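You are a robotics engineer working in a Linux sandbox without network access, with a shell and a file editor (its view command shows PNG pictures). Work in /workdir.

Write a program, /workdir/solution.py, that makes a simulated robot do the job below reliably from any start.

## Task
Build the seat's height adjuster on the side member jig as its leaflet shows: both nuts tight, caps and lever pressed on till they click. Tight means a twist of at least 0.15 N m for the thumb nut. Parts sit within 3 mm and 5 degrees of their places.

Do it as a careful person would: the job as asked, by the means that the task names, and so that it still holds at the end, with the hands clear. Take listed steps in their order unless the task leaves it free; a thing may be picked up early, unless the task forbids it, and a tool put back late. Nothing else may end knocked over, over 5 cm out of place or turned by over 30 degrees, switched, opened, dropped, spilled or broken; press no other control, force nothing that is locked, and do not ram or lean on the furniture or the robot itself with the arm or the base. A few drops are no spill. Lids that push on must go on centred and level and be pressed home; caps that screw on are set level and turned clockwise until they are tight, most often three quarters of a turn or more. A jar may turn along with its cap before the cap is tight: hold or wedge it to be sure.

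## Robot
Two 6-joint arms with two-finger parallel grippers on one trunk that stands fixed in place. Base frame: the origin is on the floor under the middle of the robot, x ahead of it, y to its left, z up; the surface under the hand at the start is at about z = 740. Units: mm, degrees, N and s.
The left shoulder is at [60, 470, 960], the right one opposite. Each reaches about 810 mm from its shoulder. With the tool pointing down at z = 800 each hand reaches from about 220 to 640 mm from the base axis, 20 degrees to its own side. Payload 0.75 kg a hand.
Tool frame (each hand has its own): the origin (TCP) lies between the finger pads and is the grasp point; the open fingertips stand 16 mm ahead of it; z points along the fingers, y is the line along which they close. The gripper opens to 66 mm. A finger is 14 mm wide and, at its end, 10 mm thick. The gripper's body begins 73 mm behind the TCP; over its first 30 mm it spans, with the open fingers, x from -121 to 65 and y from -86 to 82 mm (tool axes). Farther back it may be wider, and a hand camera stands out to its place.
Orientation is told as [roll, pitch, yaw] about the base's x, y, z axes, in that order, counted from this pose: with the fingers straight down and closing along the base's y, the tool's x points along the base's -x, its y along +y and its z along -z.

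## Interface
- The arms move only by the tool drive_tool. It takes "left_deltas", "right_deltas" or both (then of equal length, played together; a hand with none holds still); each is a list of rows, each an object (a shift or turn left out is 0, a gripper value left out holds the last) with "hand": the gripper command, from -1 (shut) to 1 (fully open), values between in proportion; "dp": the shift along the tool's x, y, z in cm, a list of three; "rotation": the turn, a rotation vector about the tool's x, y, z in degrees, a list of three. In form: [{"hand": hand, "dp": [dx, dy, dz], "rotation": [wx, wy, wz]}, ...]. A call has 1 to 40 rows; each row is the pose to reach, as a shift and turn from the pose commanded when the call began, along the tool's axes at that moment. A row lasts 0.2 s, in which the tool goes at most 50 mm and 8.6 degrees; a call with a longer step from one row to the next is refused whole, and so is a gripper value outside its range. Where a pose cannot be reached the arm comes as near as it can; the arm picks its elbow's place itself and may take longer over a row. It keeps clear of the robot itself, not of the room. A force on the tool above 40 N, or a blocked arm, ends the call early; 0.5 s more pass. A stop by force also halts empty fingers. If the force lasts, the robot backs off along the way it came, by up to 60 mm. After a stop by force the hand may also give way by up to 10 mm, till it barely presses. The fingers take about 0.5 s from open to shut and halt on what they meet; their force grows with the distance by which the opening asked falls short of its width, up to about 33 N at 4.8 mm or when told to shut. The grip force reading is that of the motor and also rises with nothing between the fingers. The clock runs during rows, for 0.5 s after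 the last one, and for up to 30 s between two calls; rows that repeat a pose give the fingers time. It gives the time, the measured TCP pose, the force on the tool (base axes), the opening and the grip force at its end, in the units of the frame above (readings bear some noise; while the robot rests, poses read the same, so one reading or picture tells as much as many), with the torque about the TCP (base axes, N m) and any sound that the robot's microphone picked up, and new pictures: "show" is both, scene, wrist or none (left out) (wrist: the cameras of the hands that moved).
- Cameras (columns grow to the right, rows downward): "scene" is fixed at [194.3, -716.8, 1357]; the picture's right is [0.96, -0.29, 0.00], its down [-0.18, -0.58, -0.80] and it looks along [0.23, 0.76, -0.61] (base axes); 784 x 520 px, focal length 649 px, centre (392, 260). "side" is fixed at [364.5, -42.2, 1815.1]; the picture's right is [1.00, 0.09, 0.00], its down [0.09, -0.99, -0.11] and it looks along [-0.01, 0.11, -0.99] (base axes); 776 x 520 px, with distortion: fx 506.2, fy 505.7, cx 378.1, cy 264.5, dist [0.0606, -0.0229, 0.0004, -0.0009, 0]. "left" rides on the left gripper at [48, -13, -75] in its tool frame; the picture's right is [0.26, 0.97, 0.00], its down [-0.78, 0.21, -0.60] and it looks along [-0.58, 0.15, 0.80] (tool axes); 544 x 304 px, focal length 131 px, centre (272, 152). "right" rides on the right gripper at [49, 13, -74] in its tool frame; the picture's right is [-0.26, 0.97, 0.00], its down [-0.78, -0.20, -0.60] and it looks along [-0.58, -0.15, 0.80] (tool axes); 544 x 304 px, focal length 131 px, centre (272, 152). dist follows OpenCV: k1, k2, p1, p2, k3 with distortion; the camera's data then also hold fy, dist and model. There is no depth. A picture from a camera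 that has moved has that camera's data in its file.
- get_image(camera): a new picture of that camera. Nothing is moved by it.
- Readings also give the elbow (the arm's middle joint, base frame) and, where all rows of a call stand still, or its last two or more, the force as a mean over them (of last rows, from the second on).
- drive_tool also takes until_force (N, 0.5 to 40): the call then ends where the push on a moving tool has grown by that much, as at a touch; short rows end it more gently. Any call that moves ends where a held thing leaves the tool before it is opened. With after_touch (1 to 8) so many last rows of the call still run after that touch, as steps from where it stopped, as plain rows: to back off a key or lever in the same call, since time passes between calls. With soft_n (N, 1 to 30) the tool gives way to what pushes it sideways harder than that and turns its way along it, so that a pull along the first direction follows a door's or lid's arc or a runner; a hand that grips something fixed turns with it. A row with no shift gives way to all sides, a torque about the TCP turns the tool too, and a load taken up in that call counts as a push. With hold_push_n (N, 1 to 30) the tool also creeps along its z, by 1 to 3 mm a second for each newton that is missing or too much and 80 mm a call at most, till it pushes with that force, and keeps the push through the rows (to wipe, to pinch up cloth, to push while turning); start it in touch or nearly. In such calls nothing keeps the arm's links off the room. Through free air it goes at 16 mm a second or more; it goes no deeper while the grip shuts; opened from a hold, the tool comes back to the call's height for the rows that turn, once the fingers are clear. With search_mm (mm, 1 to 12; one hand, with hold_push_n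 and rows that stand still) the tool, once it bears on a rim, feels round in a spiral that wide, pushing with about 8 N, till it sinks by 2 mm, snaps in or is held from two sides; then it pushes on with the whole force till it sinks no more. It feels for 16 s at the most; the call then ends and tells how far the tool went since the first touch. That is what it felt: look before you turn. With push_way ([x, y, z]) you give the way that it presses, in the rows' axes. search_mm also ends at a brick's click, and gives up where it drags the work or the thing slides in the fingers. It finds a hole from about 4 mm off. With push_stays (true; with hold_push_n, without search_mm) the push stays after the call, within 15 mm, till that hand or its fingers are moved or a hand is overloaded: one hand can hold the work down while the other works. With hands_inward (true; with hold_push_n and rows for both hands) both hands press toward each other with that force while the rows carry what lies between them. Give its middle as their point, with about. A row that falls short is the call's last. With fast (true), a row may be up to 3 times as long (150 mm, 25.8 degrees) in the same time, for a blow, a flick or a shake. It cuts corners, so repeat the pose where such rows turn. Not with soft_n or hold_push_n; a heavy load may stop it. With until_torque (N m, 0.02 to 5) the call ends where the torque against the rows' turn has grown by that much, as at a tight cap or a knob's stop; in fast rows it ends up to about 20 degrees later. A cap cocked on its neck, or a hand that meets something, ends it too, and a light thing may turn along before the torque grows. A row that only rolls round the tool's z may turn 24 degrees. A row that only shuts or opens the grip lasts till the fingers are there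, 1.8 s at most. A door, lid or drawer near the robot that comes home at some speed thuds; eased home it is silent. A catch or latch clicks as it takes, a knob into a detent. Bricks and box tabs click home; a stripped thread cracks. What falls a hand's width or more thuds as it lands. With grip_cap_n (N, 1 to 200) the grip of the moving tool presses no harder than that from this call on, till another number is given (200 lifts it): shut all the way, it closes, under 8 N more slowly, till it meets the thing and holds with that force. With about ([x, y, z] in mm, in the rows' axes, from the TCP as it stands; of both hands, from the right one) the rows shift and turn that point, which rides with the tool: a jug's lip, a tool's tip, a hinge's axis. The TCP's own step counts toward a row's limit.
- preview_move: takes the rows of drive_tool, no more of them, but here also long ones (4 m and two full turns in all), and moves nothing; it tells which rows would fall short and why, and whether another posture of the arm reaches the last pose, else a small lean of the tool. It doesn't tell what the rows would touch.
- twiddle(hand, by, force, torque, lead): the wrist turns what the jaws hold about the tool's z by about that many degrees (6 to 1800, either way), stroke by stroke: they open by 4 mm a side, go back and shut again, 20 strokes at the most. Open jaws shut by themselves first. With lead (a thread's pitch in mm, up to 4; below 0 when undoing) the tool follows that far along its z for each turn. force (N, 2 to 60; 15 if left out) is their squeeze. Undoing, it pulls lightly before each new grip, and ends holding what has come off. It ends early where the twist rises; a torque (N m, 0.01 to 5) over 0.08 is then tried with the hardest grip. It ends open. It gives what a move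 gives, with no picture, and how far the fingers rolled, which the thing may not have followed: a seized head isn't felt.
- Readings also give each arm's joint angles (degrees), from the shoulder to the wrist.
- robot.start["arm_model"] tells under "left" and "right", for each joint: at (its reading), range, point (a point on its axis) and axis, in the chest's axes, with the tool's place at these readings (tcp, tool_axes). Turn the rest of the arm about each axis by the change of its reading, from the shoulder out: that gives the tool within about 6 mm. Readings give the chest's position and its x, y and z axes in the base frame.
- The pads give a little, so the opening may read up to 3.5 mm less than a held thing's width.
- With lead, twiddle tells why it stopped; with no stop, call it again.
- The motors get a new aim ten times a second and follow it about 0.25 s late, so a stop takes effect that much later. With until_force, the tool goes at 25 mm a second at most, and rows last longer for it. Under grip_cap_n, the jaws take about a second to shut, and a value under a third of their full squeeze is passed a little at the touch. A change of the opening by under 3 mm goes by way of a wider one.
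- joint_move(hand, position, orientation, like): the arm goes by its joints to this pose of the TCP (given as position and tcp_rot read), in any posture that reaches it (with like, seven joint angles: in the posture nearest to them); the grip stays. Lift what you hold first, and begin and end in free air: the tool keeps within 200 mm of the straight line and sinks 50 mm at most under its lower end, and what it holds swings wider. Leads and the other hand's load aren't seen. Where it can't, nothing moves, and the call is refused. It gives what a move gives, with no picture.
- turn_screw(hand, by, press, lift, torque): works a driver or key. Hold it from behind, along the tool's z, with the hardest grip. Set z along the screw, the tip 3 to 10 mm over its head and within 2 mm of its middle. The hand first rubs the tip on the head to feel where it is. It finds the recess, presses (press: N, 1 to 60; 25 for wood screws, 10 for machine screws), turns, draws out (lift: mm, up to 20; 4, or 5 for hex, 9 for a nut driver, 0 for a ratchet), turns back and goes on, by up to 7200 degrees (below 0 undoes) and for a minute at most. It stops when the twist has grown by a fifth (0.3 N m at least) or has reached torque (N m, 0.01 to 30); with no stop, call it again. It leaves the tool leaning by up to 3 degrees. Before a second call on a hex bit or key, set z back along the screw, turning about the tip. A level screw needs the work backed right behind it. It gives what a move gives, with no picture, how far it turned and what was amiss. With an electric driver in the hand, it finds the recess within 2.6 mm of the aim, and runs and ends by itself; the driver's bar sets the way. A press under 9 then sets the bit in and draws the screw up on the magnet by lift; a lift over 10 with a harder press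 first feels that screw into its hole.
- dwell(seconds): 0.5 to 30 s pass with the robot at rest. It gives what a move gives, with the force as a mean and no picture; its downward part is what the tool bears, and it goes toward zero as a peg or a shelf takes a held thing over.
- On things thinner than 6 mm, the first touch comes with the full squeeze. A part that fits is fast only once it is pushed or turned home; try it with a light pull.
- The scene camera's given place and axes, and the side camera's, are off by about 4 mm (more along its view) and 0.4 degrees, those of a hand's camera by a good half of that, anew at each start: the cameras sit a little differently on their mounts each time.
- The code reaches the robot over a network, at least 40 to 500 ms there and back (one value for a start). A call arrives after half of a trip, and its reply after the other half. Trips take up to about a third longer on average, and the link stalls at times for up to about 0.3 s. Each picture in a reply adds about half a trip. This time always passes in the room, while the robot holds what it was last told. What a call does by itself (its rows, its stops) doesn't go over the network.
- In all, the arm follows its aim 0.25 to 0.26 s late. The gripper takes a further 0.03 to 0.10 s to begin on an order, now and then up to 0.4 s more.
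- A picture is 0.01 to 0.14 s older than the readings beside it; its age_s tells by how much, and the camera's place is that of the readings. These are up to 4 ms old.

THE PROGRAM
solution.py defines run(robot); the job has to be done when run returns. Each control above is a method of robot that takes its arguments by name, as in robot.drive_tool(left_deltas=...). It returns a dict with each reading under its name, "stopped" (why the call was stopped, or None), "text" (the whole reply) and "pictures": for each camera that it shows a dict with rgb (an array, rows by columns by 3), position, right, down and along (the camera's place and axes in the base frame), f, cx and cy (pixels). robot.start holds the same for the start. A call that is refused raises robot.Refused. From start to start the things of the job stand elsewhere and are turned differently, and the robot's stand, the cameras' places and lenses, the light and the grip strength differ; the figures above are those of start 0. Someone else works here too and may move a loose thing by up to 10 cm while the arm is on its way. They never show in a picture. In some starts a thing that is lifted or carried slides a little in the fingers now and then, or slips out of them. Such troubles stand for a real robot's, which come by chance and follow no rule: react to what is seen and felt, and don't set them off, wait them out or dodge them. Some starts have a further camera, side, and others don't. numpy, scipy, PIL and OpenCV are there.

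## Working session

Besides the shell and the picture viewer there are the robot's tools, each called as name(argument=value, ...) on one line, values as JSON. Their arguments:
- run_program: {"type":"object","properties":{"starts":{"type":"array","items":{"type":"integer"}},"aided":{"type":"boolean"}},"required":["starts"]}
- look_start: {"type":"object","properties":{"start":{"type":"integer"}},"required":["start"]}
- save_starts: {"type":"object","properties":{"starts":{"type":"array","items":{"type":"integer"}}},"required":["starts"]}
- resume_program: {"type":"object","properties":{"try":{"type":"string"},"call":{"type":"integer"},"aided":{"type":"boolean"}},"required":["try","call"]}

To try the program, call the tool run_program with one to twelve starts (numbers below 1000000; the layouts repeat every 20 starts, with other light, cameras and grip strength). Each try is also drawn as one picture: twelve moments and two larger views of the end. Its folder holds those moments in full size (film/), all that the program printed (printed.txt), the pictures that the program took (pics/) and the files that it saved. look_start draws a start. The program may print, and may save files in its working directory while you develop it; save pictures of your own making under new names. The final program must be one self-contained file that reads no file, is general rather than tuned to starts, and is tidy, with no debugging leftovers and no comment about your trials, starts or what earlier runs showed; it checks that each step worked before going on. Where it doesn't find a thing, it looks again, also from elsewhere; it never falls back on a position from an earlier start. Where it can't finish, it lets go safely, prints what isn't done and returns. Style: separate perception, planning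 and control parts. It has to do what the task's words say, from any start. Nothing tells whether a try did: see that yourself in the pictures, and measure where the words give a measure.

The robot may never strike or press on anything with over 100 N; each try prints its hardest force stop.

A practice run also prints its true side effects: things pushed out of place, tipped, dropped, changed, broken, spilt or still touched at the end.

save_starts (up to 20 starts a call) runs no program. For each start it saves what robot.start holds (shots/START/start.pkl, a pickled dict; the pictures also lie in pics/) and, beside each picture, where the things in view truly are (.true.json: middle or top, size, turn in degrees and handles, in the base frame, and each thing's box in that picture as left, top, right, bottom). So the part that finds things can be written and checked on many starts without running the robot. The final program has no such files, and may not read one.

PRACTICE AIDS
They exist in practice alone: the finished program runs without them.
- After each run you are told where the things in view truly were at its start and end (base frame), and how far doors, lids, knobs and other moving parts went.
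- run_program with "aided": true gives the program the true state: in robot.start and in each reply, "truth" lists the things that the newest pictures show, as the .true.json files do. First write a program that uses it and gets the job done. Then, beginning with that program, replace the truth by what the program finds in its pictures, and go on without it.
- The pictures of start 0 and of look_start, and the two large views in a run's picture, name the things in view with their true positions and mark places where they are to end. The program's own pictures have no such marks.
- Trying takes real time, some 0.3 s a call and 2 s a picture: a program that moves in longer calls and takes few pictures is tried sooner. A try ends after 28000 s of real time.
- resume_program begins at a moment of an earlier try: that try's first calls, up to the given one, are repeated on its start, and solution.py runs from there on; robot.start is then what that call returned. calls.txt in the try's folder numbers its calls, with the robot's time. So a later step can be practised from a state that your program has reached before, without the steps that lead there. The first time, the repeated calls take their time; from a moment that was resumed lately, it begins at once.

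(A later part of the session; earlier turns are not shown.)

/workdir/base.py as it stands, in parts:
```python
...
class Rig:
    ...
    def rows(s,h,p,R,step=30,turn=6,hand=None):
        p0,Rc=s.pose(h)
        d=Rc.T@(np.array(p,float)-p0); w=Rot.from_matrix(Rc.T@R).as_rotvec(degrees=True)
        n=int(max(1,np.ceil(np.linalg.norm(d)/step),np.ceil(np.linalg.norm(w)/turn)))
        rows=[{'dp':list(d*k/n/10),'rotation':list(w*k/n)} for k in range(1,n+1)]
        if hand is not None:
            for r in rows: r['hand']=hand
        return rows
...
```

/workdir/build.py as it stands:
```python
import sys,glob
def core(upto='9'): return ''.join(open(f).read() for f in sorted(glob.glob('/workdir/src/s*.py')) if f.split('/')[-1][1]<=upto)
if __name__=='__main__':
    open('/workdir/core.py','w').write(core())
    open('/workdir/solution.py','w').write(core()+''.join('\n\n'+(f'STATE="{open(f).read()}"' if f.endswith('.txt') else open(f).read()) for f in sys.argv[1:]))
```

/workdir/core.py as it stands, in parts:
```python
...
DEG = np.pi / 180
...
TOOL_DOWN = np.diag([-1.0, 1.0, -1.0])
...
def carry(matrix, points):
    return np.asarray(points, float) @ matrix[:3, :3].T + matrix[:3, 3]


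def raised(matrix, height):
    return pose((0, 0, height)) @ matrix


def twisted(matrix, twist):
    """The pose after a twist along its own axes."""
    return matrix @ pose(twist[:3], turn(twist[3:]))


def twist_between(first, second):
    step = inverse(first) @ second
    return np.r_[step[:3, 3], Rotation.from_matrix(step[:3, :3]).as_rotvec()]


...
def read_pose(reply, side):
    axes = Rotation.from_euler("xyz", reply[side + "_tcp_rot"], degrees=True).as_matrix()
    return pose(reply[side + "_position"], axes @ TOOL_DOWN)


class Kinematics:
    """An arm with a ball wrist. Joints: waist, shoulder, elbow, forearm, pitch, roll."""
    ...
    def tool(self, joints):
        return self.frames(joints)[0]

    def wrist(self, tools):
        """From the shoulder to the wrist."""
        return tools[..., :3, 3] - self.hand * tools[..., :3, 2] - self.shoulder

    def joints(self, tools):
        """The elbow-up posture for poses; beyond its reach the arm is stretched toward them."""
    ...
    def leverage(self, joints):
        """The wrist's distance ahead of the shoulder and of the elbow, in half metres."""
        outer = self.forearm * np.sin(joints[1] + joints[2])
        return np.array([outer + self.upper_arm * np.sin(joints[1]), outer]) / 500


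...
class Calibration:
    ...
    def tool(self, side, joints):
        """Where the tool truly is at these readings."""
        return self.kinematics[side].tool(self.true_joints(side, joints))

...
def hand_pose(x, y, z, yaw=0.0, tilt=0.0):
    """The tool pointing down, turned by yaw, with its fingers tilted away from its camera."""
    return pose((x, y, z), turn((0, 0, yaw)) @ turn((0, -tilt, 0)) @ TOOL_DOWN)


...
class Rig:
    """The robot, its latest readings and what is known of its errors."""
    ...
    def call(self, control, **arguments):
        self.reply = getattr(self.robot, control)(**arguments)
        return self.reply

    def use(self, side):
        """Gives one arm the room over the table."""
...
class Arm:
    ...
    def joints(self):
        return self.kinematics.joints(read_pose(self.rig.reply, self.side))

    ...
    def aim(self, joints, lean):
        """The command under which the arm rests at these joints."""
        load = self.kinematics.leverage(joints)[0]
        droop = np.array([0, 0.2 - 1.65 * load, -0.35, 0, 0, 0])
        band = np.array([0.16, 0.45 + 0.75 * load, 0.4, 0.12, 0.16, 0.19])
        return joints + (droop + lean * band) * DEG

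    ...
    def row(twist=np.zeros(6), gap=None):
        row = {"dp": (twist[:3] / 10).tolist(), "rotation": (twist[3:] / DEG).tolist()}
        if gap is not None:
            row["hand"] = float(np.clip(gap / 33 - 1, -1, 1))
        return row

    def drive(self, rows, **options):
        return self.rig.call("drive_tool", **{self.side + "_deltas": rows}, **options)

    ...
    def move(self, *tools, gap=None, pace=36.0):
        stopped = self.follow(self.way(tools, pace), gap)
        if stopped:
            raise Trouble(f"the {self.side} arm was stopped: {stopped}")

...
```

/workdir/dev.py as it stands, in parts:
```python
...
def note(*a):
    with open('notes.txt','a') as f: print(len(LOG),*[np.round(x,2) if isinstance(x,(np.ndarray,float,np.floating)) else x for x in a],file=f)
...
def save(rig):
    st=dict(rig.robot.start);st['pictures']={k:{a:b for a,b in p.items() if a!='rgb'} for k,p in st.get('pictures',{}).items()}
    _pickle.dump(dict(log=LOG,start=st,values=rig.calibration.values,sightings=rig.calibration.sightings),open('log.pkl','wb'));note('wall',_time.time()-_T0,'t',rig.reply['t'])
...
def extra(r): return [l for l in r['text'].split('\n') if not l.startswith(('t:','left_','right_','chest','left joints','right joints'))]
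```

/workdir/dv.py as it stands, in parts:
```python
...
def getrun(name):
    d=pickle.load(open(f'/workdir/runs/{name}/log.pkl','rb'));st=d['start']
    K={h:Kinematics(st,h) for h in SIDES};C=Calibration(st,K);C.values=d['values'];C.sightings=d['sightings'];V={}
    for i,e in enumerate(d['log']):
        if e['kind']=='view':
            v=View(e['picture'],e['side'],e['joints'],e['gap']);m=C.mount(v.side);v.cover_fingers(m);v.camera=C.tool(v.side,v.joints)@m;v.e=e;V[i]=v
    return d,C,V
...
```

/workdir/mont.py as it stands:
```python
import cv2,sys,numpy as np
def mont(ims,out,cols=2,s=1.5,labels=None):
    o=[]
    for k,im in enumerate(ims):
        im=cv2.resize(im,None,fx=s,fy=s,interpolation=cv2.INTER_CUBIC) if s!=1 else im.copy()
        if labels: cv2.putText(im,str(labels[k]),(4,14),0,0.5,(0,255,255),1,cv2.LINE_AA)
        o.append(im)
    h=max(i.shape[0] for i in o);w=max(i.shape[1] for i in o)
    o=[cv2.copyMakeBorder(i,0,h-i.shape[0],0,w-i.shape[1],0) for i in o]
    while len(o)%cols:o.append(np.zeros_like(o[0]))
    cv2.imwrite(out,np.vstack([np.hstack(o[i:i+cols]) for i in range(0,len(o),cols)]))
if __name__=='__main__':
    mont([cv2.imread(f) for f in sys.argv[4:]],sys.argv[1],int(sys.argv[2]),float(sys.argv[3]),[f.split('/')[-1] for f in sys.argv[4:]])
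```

run_program(starts=[0,9])

```text
start 0: the program ran to its end; ended at 295 s after 191 calls; force stops 1, the hardest at 40 N; side effects: none; picture: runs/010_start0/film.png
truly, at the start (base frame, mm): pivot bush middle [364.0, 300.0, 745.0], turned 172.0 degrees; pivot bush middle [306.0, 288.0, 745.0], turned -123.0 degrees; front link middle [505.0, 277.0, 755.0], turned -79.0 degrees; toothed link middle [537.0, 100.0, 755.0], turned -79.0 degrees; ratchet unit middle [524.0, -85.0, 760.0], turned -94.0 degrees; retaining cap middle [277.0, 397.0, 747.0], turned 39.0 degrees; retaining cap middle [333.0, 370.0, 747.0], turned -93.0 degrees; retaining cap middle [380.0, 247.0, 747.0], turned 2.0 degrees; retaining cap middle [255.0, 311.0, 747.0], turned -93.0 degrees; thumb nut middle [398.0, -147.0, 748.0], turned -121.0 degrees; thumb nut middle [354.0, -314.0, 748.0], turned 51.0 degrees; height lever middle [569.0, -170.0, 748.0], turned -13.0 degrees; hub cap middle [317.0, -188.0, 747.0], turned -75.0 degrees; link pad middle [523.0, 182.0, 746.0], turned -79.0 degrees; height adjuster leaflet middle [725.0, 135.0, 873.0], turned -90.0 degrees
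truly, at the end (base frame, mm): pivot bush middle [400.0, -25.0, 771.0], turned 109.0 degrees; pivot bush middle [400.0, 176.0, 771.0], turned -172.0 degrees; front link middle [353.0, 161.0, 771.0], turned 18.0 degrees; toothed link middle [356.0, -18.0, 771.0], turned -162.0 degrees; ratchet unit middle [524.0, -85.0, 760.0], turned -94.0 degrees; retaining cap middle [277.0, 397.0, 747.0], turned 39.0 degrees; retaining cap middle [333.0, 370.0, 747.0], turned -93.0 degrees; retaining cap middle [400.0, -25.0, 783.0], turned -59.0 degrees; retaining cap middle [255.0, 311.0, 747.0], turned -93.0 degrees; thumb nut middle [398.0, -147.0, 748.0], turned -121.0 degrees; thumb nut middle [354.0, -314.0, 748.0], turned 51.0 degrees; height lever middle [569.0, -170.0, 748.0], turned -13.0 degrees; hub cap middle [317.0, -188.0, 747.0], turned -75.0 degrees; link pad middle [523.0, 182.0, 746.0], turned -79.0 degrees; knurled nut middle [545.0, -420.0, 748.0], turned 90.0 degrees; gear middle [380.0, -680.0, 754.0], turned 90.0 degrees

start 9: the program crashed; ended at 122 s after 55 calls; force stops 0; side effects: lift bush0 is still touched; picture: runs/010_start9/film.png
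truly, at the start (base frame, mm): pivot bush middle [245.0, -257.0, 745.0], turned 71.0 degrees; pivot bush middle [421.0, 58.0, 745.0], turned 179.0 degrees; front link middle [555.0, 72.0, 755.0], turned -90.0 degrees; toothed link middle [553.0, -108.0, 755.0], turned -90.0 degrees; ratchet unit middle [549.0, -259.0, 760.0], turned -76.0 degrees; retaining cap middle [348.0, 200.0, 747.0], turned -77.0 degrees; retaining cap middle [357.0, 67.0, 747.0], turned 4.0 degrees; retaining cap middle [257.0, -152.0, 747.0], turned -65.0 degrees; retaining cap middle [399.0, 157.0, 747.0], turned 35.0 degrees; thumb nut middle [270.0, -376.0, 748.0], turned 8.0 degrees; thumb nut middle [324.0, -325.0, 748.0], turned 20.0 degrees; height lever middle [503.0, -390.0, 748.0], turned 32.0 degrees; hub cap middle [363.0, -432.0, 747.0], turned 175.0 degrees; link pad middle [554.0, -25.0, 746.0], turned -90.0 degrees; knurled nut middle [545.0, -620.0, 748.0], turned 90.0 degrees; gearbox cover middle [549.0, -710.0, 748.0], turned -90.0 degrees
truly, at the end (base frame, mm): pivot bush middle [248.0, -255.0, 745.0], turned 62.0 degrees; pivot bush middle [421.0, 58.0, 745.0], turned 179.0 degrees; front link middle [555.0, 72.0, 755.0], turned -90.0 degrees; toothed link middle [553.0, -108.0, 755.0], turned -90.0 degrees; ratchet unit middle [549.0, -259.0, 760.0], turned -76.0 degrees; retaining cap middle [348.0, 200.0, 747.0], turned -77.0 degrees; retaining cap middle [357.0, 67.0, 747.0], turned 4.0 degrees; retaining cap middle [257.0, -152.0, 747.0], turned -65.0 degrees; retaining cap middle [399.0, 157.0, 747.0], turned 35.0 degrees; thumb nut middle [270.0, -376.0, 748.0], turned 8.0 degrees; thumb nut middle [324.0, -325.0, 748.0], turned 20.0 degrees; height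 lever middle [503.0, -390.0, 748.0], turned 32.0 degrees; hub cap middle [363.0, -432.0, 747.0], turned 175.0 degrees; orange work shirt middle [517.0, 680.0, 742.0]; link pad middle [554.0, -25.0, 746.0], turned -90.0 degrees
Traceback (most recent call last):
  File "solution.py", line 1533, in run
    arm,part,leg,held,goal=job.bring(seat)
                           ~~~~~~~~~^^^^^^
  File "solution.py", line 1474, in bring
    arm, part, held = self.handler.pick(part, leg)
                      ~~~~~~~~~~~~~~~~~^^^^^^^^^^^
  File "solution.py", line 1344, in pick
    self.confirm(part, arm.look())
    ~~~~~~~~~~~~^^^^^^^^^^^^^^^^^^
  File "solution.py", line 1320, in confirm
    raise Mislaid(f"the {part.kind.name} is not where it was")
<run_path>.Mislaid: the pivot bush is not where it was
```

```bash
cd /workdir; cut -c1-170 runs/010_start0/notes.txt; echo; cat runs/010_start9/notes.txt
```

```text
38 CHECKPOINT 0 call 38
38 bush on the rear pivot left cost 0.81 tilt 6.0 False
41   track 40 pivot bush True 0.86 0.91 [-0.1  -0.74 -0.01] [-0.  0.  0.] z 0.01 gap 66.0
43   track 42 pivot bush True 0.97 0.89 [ 0.33 -0.14  0.75] [-0.   -0.01  0.  ] z 0.76 gap 30.9
50   track 49 pivot bush True 0.78 0.4 [ 0.33 -0.16  0.11] [ 0.15 -0.39 -0.  ] z 0.87 gap 14.0
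52   track 51 pivot bush True 0.81 0.43 [-0.47 -0.14 -0.28] [ 0.68 -0.77  0.  ] z 54.88 gap 14.0
52 jig 199 0.83 [-0.16 -0.84  0.25]
52 miss [-2.83 -1.33  5.57] [ 0.47 -0.72 -0.15] held [ 2.38 -0.27 22.41]
62 settled False [-0.46 -0.   21.61]
63 down [ 0.23 -1.18  0.59] [  6.6 -10.3  15.5]
64   track 63 pivot bush True 0.89 0.32 [ 0.08 -0.    0.  ] [ 0.23 -0.43  0.  ] z 26.91 gap 14.0
64 seated [ 0.27 -1.25  0.6 ]
67   track 66 pivot bush True 0.83 0.7 [ 0.79 -0.45  0.02] [0.17 0.22 0.  ] z 26.33 gap 24.1
67 CHECKPOINT 1 call 67
67 bush on the front pivot left cost 0.36 tilt 0.0 False
69   track 68 pivot bush True 0.88 0.91 [ 0.06 -0.46 -0.02] [ 0. -0.  0.] z 0.01 gap 66.0
71   track 70 pivot bush True 0.93 0.88 [ 0.07 -0.15  0.37] [0. 0. 0.] z 0.38 gap 30.8
75   track 74 pivot bush True 0.89 0.47 [ 0.57 -0.46 -0.2 ] [ 0.24  0.56 -0.  ] z 0.18 gap 15.0
77   track 76 pivot bush True 0.86 0.46 [ 0.1  -0.04  0.38] [-0.04 -0.89 -0.  ] z 54.1 gap 15.0
77 jig 218 0.91 [-0.18 -0.55  0.02]
77 miss [-2.56 -0.06  4.96] [-0.13 -0.55 -0.76] held [ 0.48 -0.11 20.4 ]
78 settled True [ 0.12  0.05 21.05]
79 down [ 0.15 -0.5  -0.17] [ 0.9 -0.4 10.4]
80   track 79 pivot bush True 0.84 0.33 [-0.03  0.    0.07] [-0.27 -0.49  0.  ] z 26.04 gap 15.0
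80 seated [ 0.13 -0.47 -0.1 ]
83   track 82 pivot bush True 0.96 0.74 [-0.44 -0.07  0.04] [-0.62 -0.64 -0.  ] z 26.17 gap 23.7
83 CHECKPOINT 2 call 83
83 toothed link left cost 1.75 tilt 6.0 False
85   track 84 toothed link True 0.92 0.69 [ 1.42  0.41 -0.24] [ 0.01 -0.02 -0.26] z 11.87 gap 65.8
87   track 86 toothed link True 0.85 0.73 [0.13 0.18 0.28] [ 0.02  0.04 -0.01] z 12.14 gap 36.4
100   track 99 toothed link True 0.88 0.56 [ 0.08  0.16 -0.33] [ 1.57 -0.17  0.06] z 11.82 gap 21.6
102   track 101 toothed link True 0.83 0.56 [ 0.02  0.02 -0.19] [-0.6  -0.42  0.02] z 52.71 gap 21.6
102 jig 229 0.94 [ 0.23 -0.96  0.63]
102 miss [ 0.13 -2.2   3.41] [-0.5  -0.45 -0.13] held [-19.43   0.31  17.59]
112 settled False [-2.01  2.05  7.14]
114   track 113 toothed link True 0.84 0.55 [ 0.18 -0.03  0.23] [ 0.77 -0.53 -0.3 ] z 35.71 gap 21.6
114 jig 186 0.9 [ 0.45 -1.33  0.52]
114 miss [ 1.4  -2.83 -3.56] [-0.09 -1.12 -0.41] held [-19.63   0.28  17.39]
124 settled False [ 0.71 -1.09 11.22]
125 down [ 2.15 -2.98  6.87] [-11.1  15.4   9.1]
126   track 125 toothed link True 0.87 0.52 [ 0.19 -0.01  0.18] [ 0.05 -0.45 -0.21] z 35.61 gap 21.6
126 seated [ 1.97 -3.02  7.06]
129   track 128 toothed link True 0.89 0.69 [ 0.02 -0.14 -0.73] [ 2.52 -1.37  0.62] z 27.82 gap 30.5
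129 CHECKPOINT 3 call 129
129 front link left cost 0.03 tilt 0.0 False
131   track 130 front link True 0.96 0.66 [0.1  0.14 0.05] [-0.02 -0.01  0.16] z 12.02 gap 66.1
133   track 132 front link True 0.92 0.75 [-0.35 -0.    0.1 ] [-0.01 -0.07 -0.06] z 12.12 gap 37.0
140   track 139 front link True 0.9 0.52 [-0.65  0.2   0.32] [-0.06 -0.06  0.01] z 12.44 gap 21.1
142   track 141 front link True 0.9 0.52 [ 0.34  0.01 -0.2 ] [-0.27  0.59 -0.28] z 53.37 gap 21.1
142 jig 179 0.91 [ 0.59 -0.14  0.44]
142 miss [ 2.61 -0.95  4.13] [-0.65  0.48 -0.62] held [ 0.97 -0.21 17.01]
144   track 143 front link True 0.85 0.51 [ 0.13  0.02 -0.09] [ 0.14  0.27 -0.  ] z 48.37 gap 21.1
144 jig 164 0.91 [ 0.83 -0.44  0.45]
144 miss [ 1.31 -2.18 -1.  ] [-0.27 -0.24  0.01] held [ 1.1  -0.23 17.09]
147 settled True [ 0.43 -0.25 19.2 ]
149   track 148 front link True 0.86 0.52 [ 0.   -0.04 -0.05] [-0.22  0.07 -0.06] z 40.38 gap 21.1
149 jig 171 0.89 [ 0.57 -0.34  0.52]
149 miss [-0.18  0.2   0.9 ] [ 0.01 -0.    0.41] held [ 1.1  -0.19 17.14]
155 settled True [-0.56  0.18 10.83]
156 down [-0.22  0.82  0.56] [-6.3  5.   3.5]
157   track 156 front link True 0.87 0.49 [-0.05  0.02  0.03] [ 0.3  -0.7  -0.01] z 29.37 gap 21.1
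157 seated [-0.17  0.82  0.59]
160   track 159 front link True 0.88 0.72 [ 0.51 -0.85 -1.93] [-0.3   1.38  0.53] z 26.85 gap 30.2
160 CHECKPOINT 4 call 160
160 cap on the rear pivot left cost 0.75 tilt 6.0 False
162   track 161 retaining cap True 0.88 0.81 [ 0.02  0.01 -0.17] [ 0.01 -0.    0.  ] z -0.29 gap 66.0
164   track 163 retaining cap True 0.67 0.83 [ 0.32 -0.11  0.22] [ 0. -0.  0.] z -0.08 gap 39.4
170   track 169 retaining cap True 0.79 0.53 [-0.53  0.31 -0.18] [-0.22  0.23  0.  ] z -0.26 gap 22.6
172   track 171 retaining cap True 0.7 0.51 [ 0.06 -0.13  0.13] [1.04 0.56 0.  ] z 54.28 gap 22.6
172 jig 148 0.99 [-0.22 -0.82  0.27]
172 miss [ 0.53 -0.08  5.  ] [ 1.35  0.34 -0.11] held [ 2.15 -0.05 22.02]
182 settled False [-0.84  0.63  7.74]
183 down [ 0.7  -0.93  0.57] [ 2.8 -5.1  3.8]
184 push 6 [ 0.28 -1.21 -0.71] [-4.5  4.9  8.2] 287.6 ['heard: snap']
185 push 12 [ 0.42 -1.19 -0.82] [-4.9  5.7 13.7] 288.8 []
186 push 20 [ 0.75 -2.11 -1.91] [-3.   2.1 22.7] 290.0 []
187 push 28 [ 0.44 -3.34 -3.79] [  9.3 -14.7   6.6] 291.7 ['stops so far: 1, the hardest at 40 N', 'stopped in row 3 (left hand): the force on the tool passed its limit a
188   track 187 retaining cap True 0.78 0.53 [-0.24  0.45  0.15] [-0.54  0.35  0.  ] z 32.64 gap 22.4
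188 seated [ 0.71 -2.9  -3.64]
191   track 190 retaining cap True 0.77 0.83 [ 0.86 -0.25 -1.71] [0.31 0.7  0.  ] z 34.57 gap 32.3
191 wall 224.98 t 294.3

38 CHECKPOINT 0 call 38
38 bush on the rear pivot right cost 0.61 tilt 8.0 False
40   track 39 pivot bush True 0.8 0.93 [ 0.62 -1.17 -0.11] [-0. -0.  0.] z -0.13 gap 66.1
42   track 41 pivot bush True 0.91 0.9 [-0.12 -0.06 -0.21] [-0.01  0.    0.  ] z -0.34 gap 31.0
55   track 54 pivot bush False 0.53 0.39 [0.79 0.64 0.43] [-0.17  0.21 -0.  ] z 0.09 gap 13.8
55 wall 96.01 t 121.4
```

```bash
cd /workdir; cat > t13.py <<'E'
from dv import *
def seq(name,a,b,side):
    d,C,V=getrun(name);K=C.kinematics[side];L=d['log'];prev=None;cmd=None
    for e in L[a-3:b]:
        if e['kind']!='call':continue
        q=K.joints(read_pose(e['reply'],side));T=C.tool(side,q);rows=e['args'].get(side+'_deltas')
        if prev is not None and rows:
            r=rows[-1];tw=np.r_[np.array(r['dp'])*10,np.array(r['rotation'])*DEG];dq=K.joints(twisted(K.tool(prev[0]),tw))-prev[0]
            print(e['n'],len(rows),'cmd',dq/DEG,'got',(q-prev[0])/DEG,'tip',carry(T,(0,0,20))-carry(prev[1],(0,0,20)),'F',np.round(e['reply'][side+'_wrist_force']).astype(int))
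        prev=q,T
    print('q',q/DEG)
if __name__=='__main__':
    for a,b in((54,63),(104,112),(116,125),(174,183)):seq('010_start0',a,b,'left')
    seq('010_start9',44,54,'right')
E
python3 t13.py | sed 's/  */ /g'
```

```text
54 2 cmd [ 0.06 -2.21 -0.18 -0. 0.08 0.01] got [ 0.07 0.1 -1.73 -0.07 0.81 -0.04] tip [ 3.21 -3.88 8.17] F [-3 4 -3]
55 2 cmd [ 0.02 1.71 1.57 0.01 -0.07 -0.01] got [-0.02 -0.19 2.44 0.02 -1.65 -0.04] tip [ -2.96 4.15 -10.86] F [ 8 -12 2]
56 2 cmd [ 0.09 -2.1 0.15 -0. 0.02 0. ] got [ 0.09 0.1 -0.55 -0.17 0.83 -0.11] tip [-0.16 0.82 1.63] F [ 0 -4 -4]
57 2 cmd [ 0. -0.7 -0.69 -0. 0.01 0. ] got [ 0.1 -0.1 -0.46 0.08 0.46 0.3 ] tip [1.53 0.08 3.38] F [-2 2 -6]
58 2 cmd [-0.38 2.21 -0.09 -0.02 -0.08 0. ] got [-0.24 0.01 -0.55 0.11 0.17 -0.36] tip [-0.65 -2.88 2.87] F [-7 12 1]
59 2 cmd [ 0.34 0.75 0.82 0.01 -0.03 -0.01] got [ 0.11 0.17 0.61 0.05 -0.47 0.06] tip [ 0.13 2.11 -4.99] F [ 1 -3 3]
60 2 cmd [-0.3 -2.28 0.01 -0.01 0.02 0. ] got [ 0.02 -0.06 0.15 -0.08 0.3 0.05] tip [-1.04 1.38 -0.28] F [-2 5 -3]
61 2 cmd [-0.1 0. -1.07 -0.01 0. 0. ] got [-0.06 0.07 -0.77 0.07 0.21 0.14] tip [ 1.26 -2.53 3.47] F [-3 5 -4]
62 2 cmd [ 0. -0. 0.8 0. -0. -0. ] got [ 0. -0.09 0.54 -0.1 -0.36 -0.09] tip [-0.85 0.62 -1.88] F [-1 4 -3]
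63 9 cmd [ 0.01 4.97 -0.02 0.03 -1.88 -0.1 ] got [-0.01 2.85 -1.58 0.01 -0.66 -0.06] tip [ 0.71 -1.2 -21.04] F [ 7 -10 16]
q [-57.16 72.21 30.78 3.55 71.12 -10.97]
104 2 cmd [-0.12 -0.01 1.04 -0.01 -0.01 0. ] got [-0.13 -0.21 1.66 0.04 -0.63 0.04] tip [-2.91 2.36 -6.34] F [-8 15 0]
105 2 cmd [ 0.32 -2.54 -0.96 0.01 0.08 -0.01] got [-0. 0.36 -6.49 0.05 2.89 0.04] tip [ 6.88 -10.12 29.77] F [-5 8 -1]
106 3 cmd [ 0.08 2.64 3.33 -0.01 -0.58 0.03] got [ 0.09 0.25 6.35 0.08 -2.89 -0.23] tip [ -6.44 12.05 -35.35] F [ 5 -10 3]
107 2 cmd [-0.33 -3.14 -0.21 0.01 0.1 -0. ] got [-0.02 -0.24 -3.05 -0.03 2.48 0.14] tip [ 1.53 -2.84 18.34] F [-6 10 -1]
108 2 cmd [-0.13 3.27 -1.47 -0.01 -0.11 0. ] got [-0.25 0.16 3.51 0.06 -3.08 -0.29] tip [ -3.36 0.91 -19.96] F [ 10 -13 7]
109 2 cmd [ 0.43 -3.39 0.45 0.02 0.27 -0.01] got [ 0.24 -0.27 -3.78 -0.07 2.74 0.27] tip [ 4.73 -3.2 22.41] F [-4 8 -3]
110 2 cmd [-0.31 3.02 -0.3 -0.03 -0.19 0.01] got [-0.02 0.48 3.34 -0.17 -2.64 -0.05] tip [ -3.16 3.28 -22.27] F [ 9 -14 6]
111 2 cmd [ 0.23 -3.47 0.67 0.01 0.29 -0.01] got [ 0.02 -0. -6.26 0.05 4.36 -0.06] tip [ 4.26 -5.64 32.35] F [-2 3 -1]
112 2 cmd [-0.21 3.29 0.02 -0.02 -0.39 0.02] got [-0.06 -0.17 6.63 -0. -4.38 -0.07] tip [ -4.9 6.31 -32.44] F [ 10 -14 5]
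q [-57.89 82.09 10.73 -2.44 90.2 106.63]
116 2 cmd [ 0.12 0.68 -0.96 0. -0.05 0. ] got [-0.01 -0.49 1.02 0.04 -0.75 0.01] tip [ 0.13 -0.12 -0.22] F [ 8 -12 15]
117 2 cmd [ 0.12 0.61 -0.87 0. -0.04 0. ] got [ 0.02 -0.04 0.12 -0.05 -0.26 0.12] tip [ 0.33 -0.56 -0.2 ] F [-11 18 12]
118 2 cmd [ 0.12 0.01 -0.72 0.01 0.01 -0. ] got [ 0.06 0.37 0.51 -0.01 -1.22 -0.4 ] tip [ 1.18 -0.7 -6.62] F [-10 15 4]
119 2 cmd [ 0.01 -2.8 0.96 0.01 0.16 -0.01] got [ 0.02 0.8 -1.99 0.03 1.67 -0.53] tip [-0.06 0.68 2.03] F [-6 7 -5]
120 2 cmd [-0.28 -1.43 0.46 -0.01 0.05 -0. ] got [-0.04 -0.13 0.25 0.09 -0.15 -0.04] tip [-0.08 0.03 -0.02] F [ 15 -25 -8]
121 2 cmd [-0.02 -0.92 0.35 0. 0.02 -0. ] got [ 0.02 -0.82 0.36 -0.07 0.84 0.71] tip [-1.14 1.61 6.84] F [-1 1 -7]
122 2 cmd [-0.09 2.7 -1.9 -0.01 -0.04 0. ] got [-0.03 -0.5 1.43 0.01 -1.96 0.4 ] tip [ 1.42 -2.72 -2.48] F [ 2 -2 -2]
123 2 cmd [ 0.01 -1.89 0.36 0.01 0.12 -0.01] got [ 0. -0.27 -1.21 -0.02 1.07 -0.06] tip [ 1. -1.62 9.07] F [ 11 -18 -4]
124 2 cmd [ 0.26 2.74 -0.53 0.01 -0.1 0. ] got [ 0.01 0.38 0.05 0. -0.42 0.13] tip [ 0.21 -0.11 -4.2 ] F [ 3 -7 1]
125 7 cmd [-0. 1.49 0.2 -0.01 -0.77 0.06] got [ 0.02 1.07 -1.33 0. -0.07 -0.19] tip [ 1.43 -1.84 -4.32] F [-11 15 9]
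q [-57.82 81.32 12.26 -2.43 87.37 107.02]
174 2 cmd [ 0.09 -0.01 0.78 -0. -0. -0. ] got [ 0.04 -0.02 0.92 -0.09 -0.84 0.08] tip [-0.53 1.02 -4.48] F [ 9 -15 3]
175 2 cmd [ 0. -2.7 0.22 0.01 0.02 -0. ] got [-0.02 -0.23 -0.48 0.04 1.43 -0.01] tip [-1.52 1.96 4.61] F [-4 5 -4]
176 2 cmd [ 0.02 2.54 -1.33 -0. -0.03 0. ] got [ 0.02 0.12 -0.44 -0.01 -0.54 -0.11] tip [ 2.35 -3.02 1.27] F [-10 15 1]
177 2 cmd [ 0. 0.01 0.81 -0. -0. -0. ] got [ 0.11 0.12 0.02 -0.04 -0. 0.23] tip [ 0.55 0.92 -1.39] F [-5 6 3]
178 2 cmd [-0.29 0. 0.07 -0. 0. 0. ] got [-0. 0.07 -0.08 0.01 0.01 -0.1 ] tip [ 0.11 -0.1 -0.3 ] F [ 3 -4 3]
179 2 cmd [-0.17 -2.26 0.3 0. 0.03 -0. ] got [-0.22 -0.03 0.46 0.08 0.01 -0.02] tip [-2.89 0.64 -2.2 ] F [ 12 -16 -1]
180 2 cmd [ 0.35 -0.14 -0.91 0.02 0. -0. ] got [ 0.02 -0.22 0.08 0.03 -0.14 0.1 ] tip [ 0.77 -0.45 1.88] F [-2 1 -4]
181 2 cmd [ 0.06 -0. -0.34 0. 0. -0. ] got [ 0.05 -0.05 -0.77 -0.05 0.24 -0.07] tip [ 1.94 -2.18 4.68] F [ 1 -2 -4]
182 2 cmd [ 0.03 2.24 1.12 -0.01 -0.09 0. ] got [-0.02 -0.06 1.66 0.03 -1.23 -0.1 ] tip [-1.78 2.45 -7.98] F [-2 1 1]
183 6 cmd [ 0. 1.79 -1.13 -0. -0.22 0.01] got [ 0.07 1.37 -1.33 -0.09 0.02 0.09] tip [ 1.54 -1.56 -7.17] F [ 3 -5 4]
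q [-55.8 72.14 29.09 -0.68 73.54 36.66]
44 2 cmd [ 0.36 0.92 -1.06 0. -0.01 0. ] got [ 0.24 1.12 -1.09 -0.06 -0.05 0.37] tip [ 2.56 4.37 -3.29] F [-4 -5 4]
45 2 cmd [-0.29 -1.7 1.18 -0.01 0.03 0. ] got [-0.02 0.06 0.44 -0.04 0.01 0.01] tip [-2.5 -3.06 -1.2 ] F [ 4 5 -7]
46 2 cmd [ 0. -0.64 0.11 0. 0. -0. ] got [-0.01 -0.69 0.19 -0.28 -0.1 0.21] tip [1.49 0.56 2.94] F [ 4 4 -7]
47 2 cmd [ 0.35 1.85 -0.65 0.01 -0. -0.01] got [ 0.08 -0.06 0.01 0.22 0.05 -0.48] tip [-0.76 0.56 0.27] F [-3 -3 4]
48 2 cmd [-0.29 0.83 -0.22 -0.01 -0.01 0.01] got [ 0.08 0.73 -0.07 0.01 -0.06 0.05] tip [-1.62 -1.22 -3.5 ] F [-3 -2 4]
49 2 cmd [-0.18 -1.79 0.67 -0. 0.03 -0. ] got [-0.05 0.02 -0.01 0.08 0.08 0.19] tip [-0.12 -0.26 -0.01] F [ 3 5 -4]
50 2 cmd [-0.1 -0.66 0. -0. 0. 0. ] got [-0.29 -0.61 0.07 -0.13 -0.06 0.12] tip [2.63 0.36 2.82] F [ 4 4 -6]
51 2 cmd [ 0.51 1.77 -0.49 0.02 -0.01 -0.02] got [ 0.08 -0. -0.02 0.22 0.03 -0.48] tip [-0.67 0.67 0.07] F [-3 -3 3]
52 2 cmd [ 0.06 0.68 -0.17 0. -0.01 0. ] got [ 0.09 0.56 -0.14 -0.04 -0.02 0.11] tip [-0.87 -0.43 -2.5 ] F [-4 -6 4]
53 2 cmd [-0.28 -1.75 0.75 -0.01 0.03 0. ] got [ 0.06 0.03 0.38 -0.05 0. 0.08] tip [-2.29 -2.31 -0.89] F [ 6 5 -6]
54 1 cmd [-0. -0. 0. 0. -0. -0.] got [-0.02 -0.31 0.01 -0.03 0.19 0.12] tip [0.37 0.21 1.6 ] F [0 1 0]
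q [ 45.67 32.52 117.31 6.71 40.53 3.34]
```

```bash
cd /workdir; cat > t14.py <<'E'
from dv import *
from scipy.optimize import least_squares
def chain(name,a,b,side,show=True):
    d=pickle.load(open(f'runs/{name}/log.pkl','rb'));K=Kinematics(d['start'],side);E=[e for e in d['log'][a:b] if e['kind']=='call' and side+'_deltas' in e['args']]
    Q=np.array([K.joints(read_pose(e['reply'],side)) for e in E]);TW=[np.r_[np.array(r['dp'])*10,np.array(r['rotation'])*DEG] for r in(e['args'][side+'_deltas'][-1] for e in E)]
    def cmds(x):
        T=twisted(K.tool(Q[0]),x*[1,1,1,DEG,DEG,DEG]);o=[T]
        for t in TW[1:]:T=twisted(T,t);o.append(T)
        return np.array(o)
    def res(x):
        load=np.array([K.leverage(q)[0] for q in Q]);dr=np.c_[0*load,.2-1.65*load,0*load-.35,np.zeros((len(Q),3))]
        return (((K.joints(cmds(x))-Q)/DEG-dr)/[.2,1.3,.5,.2,.25,.25]).ravel()
    x=least_squares(res,np.zeros(6),loss='soft_l1').x;c=cmds(x);qc=K.joints(c)
    for e,q,k,T in zip(E,Q,qc,c): print(e['n'],'qc',k[[1,2,4]]/DEG,'q',q[[1,2,4]]/DEG,'qc-q',(k-q)/DEG,'span %.1f'%np.linalg.norm(K.wrist(T)))
if __name__=='__main__':
    chain('010_start0',42,63,'left');chain('010_start0',87,112,'left')
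E
python3 t14.py | sed 's/  */ /g'
```

```text
44 qc [ 34.3 113.51 27.89] q [ 34.03 113.24 28.21] qc-q [ 0.03 0.26 0.27 0.47 -0.32 -0.33] span 332.2
45 qc [ 34.79 112.67 27.89] q [ 34.69 113.2 28.05] qc-q [ 0.22 0.09 -0.53 0.08 -0.16 0.1 ] span 335.9
46 qc [ 33.06 112.6 27.9 ] q [ 34.7 113.13 27.97] qc-q [ 0.01 -1.64 -0.53 0.03 -0.08 0.15] span 336.2
47 qc [ 32.45 113.29 27.9 ] q [ 34.39 113.11 27.98] qc-q [-0.02 -1.93 0.18 -0.14 -0.08 0.41] span 333.1
48 qc [ 32.46 113.57 27.9 ] q [ 34.32 113.34 27.82] qc-q [-0.12 -1.86 0.23 0.04 0.08 -0.2 ] span 331.9
49 qc [ 32.46 113.57 27.9 ] q [ 34.26 113.44 27.75] qc-q [-0.1 -1.81 0.13 -0.18 0.15 0.22] span 331.9
51 qc [68.24 33.27 71.78] q [67.92 33.86 71.66] qc-q [-0.17 0.33 -0.58 -0.08 0.12 0.05] span 580.5
53 qc [69.62 31.19 71.8 ] q [69.36 32.67 71.5 ] qc-q [ 0.14 0.27 -1.48 -0.05 0.31 -0.1 ] span 583.5
54 qc [67.36 31.14 71.81] q [69.46 30.94 72.31] qc-q [ 0.13 -2.1 0.2 0.02 -0.5 -0.06] span 583.6
55 qc [69.13 32.57 71.81] q [69.27 33.38 70.66] qc-q [ 0.17 -0.14 -0.81 0. 1.15 -0.03] span 581.5
56 qc [67.13 32.55 71.9 ] q [69.37 32.84 71.49] qc-q [ 0.18 -2.24 -0.29 0.17 0.41 0.09] span 581.6
57 qc [66.45 31.82 71.94] q [69.27 32.38 71.95] qc-q [ 0.08 -2.82 -0.56 0.09 -0.01 -0.2 ] span 582.6
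58 qc [68.7 31.63 71.9 ] q [69.28 31.83 72.11] qc-q [-0.05 -0.58 -0.2 -0.03 -0.21 0.16] span 582.9
59 qc [69.47 32.4 71.9 ] q [69.45 32.44 71.64] qc-q [ 0.18 0.02 -0.04 -0.06 0.26 0.1 ] span 581.8
60 qc [67.23 32.34 71.95] q [69.39 32.59 71.94] qc-q [-0.14 -2.16 -0.25 0.01 0. 0.05] span 581.9
61 qc [67.23 31.27 71.95] q [69.45 31.82 72.15] qc-q [-0.18 -2.22 -0.55 -0.06 -0.2 -0.09] span 583.4
62 qc [67.23 32.06 71.95] q [69.36 32.36 71.79] qc-q [-0.18 -2.13 -0.3 0.04 0.17 -0. ] span 582.3
63 qc [72.19 32.05 70.07] q [72.21 30.78 71.12] qc-q [-0.16 -0.02 1.27 0.06 -1.05 -0.04] span 582.3
88 qc [75.58 25.81 72.69] q [76.71 25.51 72.6 ] qc-q [ 0.15 -1.13 0.3 0. 0.09 0.42] span 590.5
89 qc [75.94 24.78 72.68] q [77.15 24.92 72.53] qc-q [-0.07 -1.21 -0.13 -0.05 0.15 0.27] span 591.7
90 qc [73.79 25.5 72.78] q [77.22 24.37 73.16] qc-q [-0.06 -3.44 1.13 -0.02 -0.38 -0.16] span 590.9
91 qc [75.52 25.85 72.71] q [77.07 26.35 71.97] qc-q [ 0.2 -1.55 -0.5 0.01 0.75 0.05] span 590.5
92 qc [73.7 24.45 72.85] q [76.63 25.04 72.52] qc-q [ 0.15 -2.93 -0.59 0. 0.33 -0.19] span 592.1
93 qc [76.13 25.49 72.73] q [76.85 25.73 72.18] qc-q [-0.12 -0.72 -0.23 0.09 0.55 -0.05] span 590.9
94 qc [76.14 24.7 72.74] q [77.49 24.74 72.8 ] qc-q [ 0.16 -1.35 -0.05 0.08 -0.05 -0.05] span 591.8
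95 qc [73.79 25.3 72.83] q [77.48 25.29 72.4 ] qc-q [ 0.23 -3.69 0. 0.09 0.43 -0.09] span 591.1
96 qc [72.79 25.26 72.88] q [76.9 25.04 73.01] qc-q [ 0.21 -4.12 0.22 0. -0.13 0.14] span 591.2
97 qc [75.31 24.42 72.84] q [76.87 24.56 72.75] qc-q [-0.04 -1.56 -0.14 -0.05 0.09 0.18] span 592.1
98 qc [76.1 25.51 72.79] q [77.03 25.5 72.35] qc-q [-0.12 -0.93 0.01 -0.05 0.44 -0.01] span 590.9
99 qc [76.1 25.51 72.79] q [77.1 25.38 72.54] qc-q [-0.09 -1. 0.13 -0.08 0.25 0.23] span 590.9
101 qc [79.25 10.36 91.07] q [79.65 12.33 90.32] qc-q [-0.12 -0.41 -1.97 0.09 0.76 -0.01] span 603.4
103 qc [80.41 8.84 91.14] q [81.73 8.82 91.34] qc-q [-0.18 -1.32 0.03 0.11 -0.2 -0.06] span 604.0
104 qc [80.42 9.84 91.15] q [81.52 10.48 90.71] qc-q [-0.18 -1.1 -0.64 0.06 0.44 -0.11] span 603.6
105 qc [77.99 8.66 91.34] q [81.88 3.99 93.6 ] qc-q [ 0.14 -3.89 4.67 0.02 -2.26 -0.15] span 604.1
106 qc [81.24 10.78 91.35] q [82.13 10.34 90.72] qc-q [ 0.13 -0.89 0.44 -0.1 0.64 0.08] span 603.2
107 qc [78.63 9.49 92.01] q [81.89 7.29 93.2 ] qc-q [-0.17 -3.25 2.2 -0.07 -1.19 -0.09] span 603.8
108 qc [81.77 8.31 91.74] q [82.05 10.8 90.11] qc-q [-0.06 -0.28 -2.49 -0.14 1.63 0.21] span 604.2
109 qc [78.62 8.3 92.24] q [81.78 7.01 92.85] qc-q [ 0.15 -3.16 1.29 -0.07 -0.61 -0.07] span 604.2
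110 qc [81.59 8.09 92. ] q [82.26 10.36 90.21] qc-q [-0.15 -0.67 -2.27 0.08 1.79 -0.01] span 604.3
111 qc [78.51 7.98 92.68] q [82.26 4.1 94.58] qc-q [ 0.06 -3.75 3.88 0.03 -1.9 0.02] span 604.4
112 qc [81.77 8.09 92.24] q [82.09 10.73 90.2 ] qc-q [-0.09 -0.32 -2.64 0.02 2.04 0.1 ] span 604.3
```

```bash
cd /workdir; cat > x5.py <<'E'
def run(robot):
    rig=Rig(robot);arm=rig.use('left');K=arm.kinematics
    def jm(q):
        T=K.tool(q);rpy=Rotation.from_matrix(T[:3,:3]@TOOL_DOWN).as_euler('xyz',degrees=True)
        like=[-q[0],q[1],0,q[2],q[3],q[4],q[5]]
        return rig.call('joint_move',hand='left',position=T[:3,3].tolist(),orientation=rpy.tolist())
    def show(tag,qc): note(tag,'t',rig.reply['t'],'qc-q',(qc-arm.joints)/DEG,'q',arm.joints[[1,2,4]]/DEG,extra(rig.reply))
    try:
        for span in(583,599):
            T=hand_pose(60+np.sqrt(span**2-90**2)*np.cos(.8),470-np.sqrt(span**2-90**2)*np.sin(.8),850);q=K.joints(T)
            arm.move(raised(hand_pose(400,100,850),30));qc=arm.aim(q,np.array([0,1,0,0,0,0]));jm(qc);show('jm',qc)
            for mode in('drive','jm'):
                for d in([0,-2,0,0,0,0],[0,2,0,0,0,0],[0,-.8,1.6,0,-.8,0],[0,.8,-1.6,0,.8,0],[0,.4,0,0,0,0],[0,.4,0,0,0,0]):
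                    new=qc+np.array(d)*DEG
                    if mode=='drive': arm.drive([arm.row(twist_between(K.tool(qc),K.tool(new)))])
                    else: jm(new)
                    qc=new;show(mode+str(d),qc)
                    if mode=='drive' and d[1]!=.4: rig.call('dwell',seconds=3);show('   dwell',qc)
    finally: save(rig)
E
python3 build.py dev.py x5.py
```

```text
(no output)
```

run_program(starts=[0])

```text
start 0: the program ran to its end; ended at 61 s after 37 calls; force stops 0; side effects: none; picture: runs/011_start0/film.png
truly, at the start (base frame, mm): pivot bush middle [364.0, 300.0, 745.0], turned 172.0 degrees; pivot bush middle [306.0, 288.0, 745.0], turned -123.0 degrees; front link middle [505.0, 277.0, 755.0], turned -79.0 degrees; toothed link middle [537.0, 100.0, 755.0], turned -79.0 degrees; ratchet unit middle [524.0, -85.0, 760.0], turned -94.0 degrees; retaining cap middle [277.0, 397.0, 747.0], turned 39.0 degrees; retaining cap middle [333.0, 370.0, 747.0], turned -93.0 degrees; retaining cap middle [380.0, 247.0, 747.0], turned 2.0 degrees; retaining cap middle [255.0, 311.0, 747.0], turned -93.0 degrees; thumb nut middle [398.0, -147.0, 748.0], turned -121.0 degrees; thumb nut middle [354.0, -314.0, 748.0], turned 51.0 degrees; height lever middle [569.0, -170.0, 748.0], turned -13.0 degrees; hub cap middle [317.0, -188.0, 747.0], turned -75.0 degrees; link pad middle [523.0, 182.0, 746.0], turned -79.0 degrees; height adjuster leaflet middle [725.0, 135.0, 873.0], turned -90.0 degrees
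truly, at the end (base frame, mm): pivot bush middle [364.0, 300.0, 745.0], turned 172.0 degrees; pivot bush middle [306.0, 288.0, 745.0], turned -123.0 degrees; front link middle [505.0, 277.0, 755.0], turned -79.0 degrees; toothed link middle [537.0, 100.0, 755.0], turned -79.0 degrees; ratchet unit middle [524.0, -85.0, 760.0], turned -94.0 degrees; retaining cap middle [277.0, 397.0, 747.0], turned 39.0 degrees; retaining cap middle [333.0, 370.0, 747.0], turned -93.0 degrees; retaining cap middle [380.0, 247.0, 747.0], turned 2.0 degrees; retaining cap middle [255.0, 311.0, 747.0], turned -93.0 degrees; thumb nut middle [398.0, -147.0, 748.0], turned -121.0 degrees; thumb nut middle [354.0, -314.0, 748.0], turned 51.0 degrees; height lever middle [569.0, -170.0, 748.0], turned -13.0 degrees; hub cap middle [317.0, -188.0, 747.0], turned -75.0 degrees; link pad middle [523.0, 182.0, 746.0], turned -79.0 degrees; height adjuster leaflet middle [725.0, 135.0, 873.0], turned -90.0 degrees; gear middle [380.0, -680.0, 754.0], turned 90.0 degrees
```

```bash
cd /workdir; sed 's/  */ /g' runs/011_start0/notes.txt | cut -c1-200
```

```text
3 jm t 8.3 qc-q [ 0.15 0.03 -1.56 0.15 0.66 0.23] q [65.09 32.81 82.24] []
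4 drive[0, -2, 0, 0, 0, 0] t 9.3 qc-q [ 0.09 -2.21 -0.36 0. -0.16 0.19] q [65.34 31.61 83.06] []
5 dwell t 12.9 qc-q [ 0.13 -2.11 -0.8 -0.07 0.23 0.24] q [65.23 32.04 82.66] []
6 drive[0, 2, 0, 0, 0, 0] t 13.9 qc-q [ 0.08 -0.12 -1.05 0.07 0.36 0.17] q [65.24 32.29 82.54] []
7 dwell t 17.5 qc-q [-0.01 -0.19 -0.97 0.14 0.28 0.07] q [65.31 32.21 82.62] []
8 drive[0, -0.8, 1.6, 0, -0.8, 0] t 18.3 qc-q [ 0.01 -0.97 -0.63 0.08 0.09 0.09] q [65.3 33.48 82. ] []
9 dwell t 21.9 qc-q [-0.01 -1.04 -0.67 0.09 0.05 0.08] q [65.36 33.51 82.05] []
10 drive[0, 0.8, -1.6, 0, 0.8, 0] t 22.8 qc-q [ 0. -0.28 -1.13 0.08 0.18 0.09] q [65.41 32.38 82.71] []
11 dwell t 26.3 qc-q [-0.01 -0.29 -1.04 0.08 0.24 0.08] q [65.41 32.29 82.65] []
12 drive[0, 0.4, 0, 0, 0, 0] t 27.3 qc-q [-0.02 -0.32 -0.71 0.01 -0.01 0.07] q [65.84 31.96 82.91] []
13 drive[0, 0.4, 0, 0, 0, 0] t 28.1 qc-q [-0.02 -0.23 -0.25 0.01 -0.03 0.07] q [66.15 31.49 82.92] []
14 jm[0, -2, 0, 0, 0, 0] t 28.9 qc-q [-0.05 -2.2 -0.16 0.08 -0.35 0.04] q [66.13 31.4 83.24] []
15 jm[0, 2, 0, 0, 0, 0] t 29.8 qc-q [-0.04 -0.43 -0.36 0.01 0. 0.05] q [66.35 31.61 82.89] []
16 jm[0, -0.8, 1.6, 0, -0.8, 0] t 30.6 qc-q [-0.03 -1.46 0.66 -0.05 -0.62 0.07] q [66.59 32.18 82.72] []
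17 jm[0, 0.8, -1.6, 0, 0.8, 0] t 31.5 qc-q [ 0. -0.66 -0.61 -0.12 -0.08 0.11] q [66.58 31.86 82.98] []
18 jm[0, 0.4, 0, 0, 0, 0] t 32.3 qc-q [-0.03 -0.29 -0.61 -0.05 0.3 0.07] q [66.61 31.86 82.59] []
19 jm[0, 0.4, 0, 0, 0, 0] t 33.1 qc-q [-0.01 -0.07 -0.82 -0.05 0.55 0.1 ] q [66.79 32.07 82.34] []
21 jm t 36.4 qc-q [ 0.23 -0.16 -1.25 -0.07 0.43 0.24] q [72.57 18.19 89.45] []
22 drive[0, -2, 0, 0, 0, 0] t 37.4 qc-q [ 0.1 -2.4 -0.34 -0.07 0.05 0.1 ] q [72.81 17.28 89.84] []
23 dwell t 41.0 qc-q [ 0.07 -2.18 -0.42 -0.07 0.04 0.07] q [72.59 17.36 89.84] []
24 drive[0, 2, 0, 0, 0, 0] t 41.8 qc-q [ 0.04 -0.33 -0.25 -0. 0.1 0.04] q [72.74 17.19 89.78] []
25 dwell t 45.4 qc-q [ 0.02 -0.33 -0.53 -0. 0.23 0.02] q [72.74 17.46 89.66] []
26 drive[0, -0.8, 1.6, 0, -0.8, 0] t 46.2 qc-q [ 0.02 -1.4 0.14 0.01 -0.07 0.02] q [73.01 18.39 89.16] []
27 dwell t 49.8 qc-q [ 0.04 -1.43 0.15 -0.06 -0.13 0.03] q [73.04 18.38 89.21] []
28 drive[0, 0.8, -1.6, 0, 0.8, 0] t 50.6 qc-q [-0. -0.56 -0.87 0.01 0.24 -0. ] q [72.97 17.81 89.65] []
29 dwell t 54.2 qc-q [ 0.02 -0.31 -0.99 -0.07 0.33 0.02] q [72.72 17.93 89.56] []
30 drive[0, 0.4, 0, 0, 0, 0] t 55.0 qc-q [-0.01 -0.12 -1.32 0.08 0.72 -0.01] q [72.93 18.26 89.17] []
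31 drive[0, 0.4, 0, 0, 0, 0] t 55.8 qc-q [ 0. -0.09 -1.05 -0.06 0.39 -0. ] q [73.3 17.99 89.49] []
32 jm[0, -2, 0, 0, 0, 0] t 56.7 qc-q [ 0.02 -2.08 -0.58 0.01 0.13 0.02] q [73.29 17.51 89.76] []
33 jm[0, 2, 0, 0, 0, 0] t 57.5 qc-q [ 0.02 -0.15 -0.53 0.08 0.22 0.02] q [73.37 17.47 89.66] []
34 jm[0, -0.8, 1.6, 0, -0.8, 0] t 58.4 qc-q [ 0. -0.85 -0.45 0.09 0.27 -0.01] q [73.26 18.99 88.81] []
35 jm[0, 0.8, -1.6, 0, 0.8, 0] t 59.2 qc-q [ 0. -0.12 -1.39 0.09 0.62 0.09] q [73.33 18.33 89.26] []
36 jm[0, 0.4, 0, 0, 0, 0] t 60.1 qc-q [ 0.03 -0.51 -0.52 -0.05 -0.02 0.12] q [74.12 17.46 89.91] []
37 jm[0, 0.4, 0, 0, 0, 0] t 60.9 qc-q [ 0.02 -0.35 -0.29 -0.04 -0.15 0.11] q [74.36 17.23 90.04] []
37 wall 24.22 t 60.9
```

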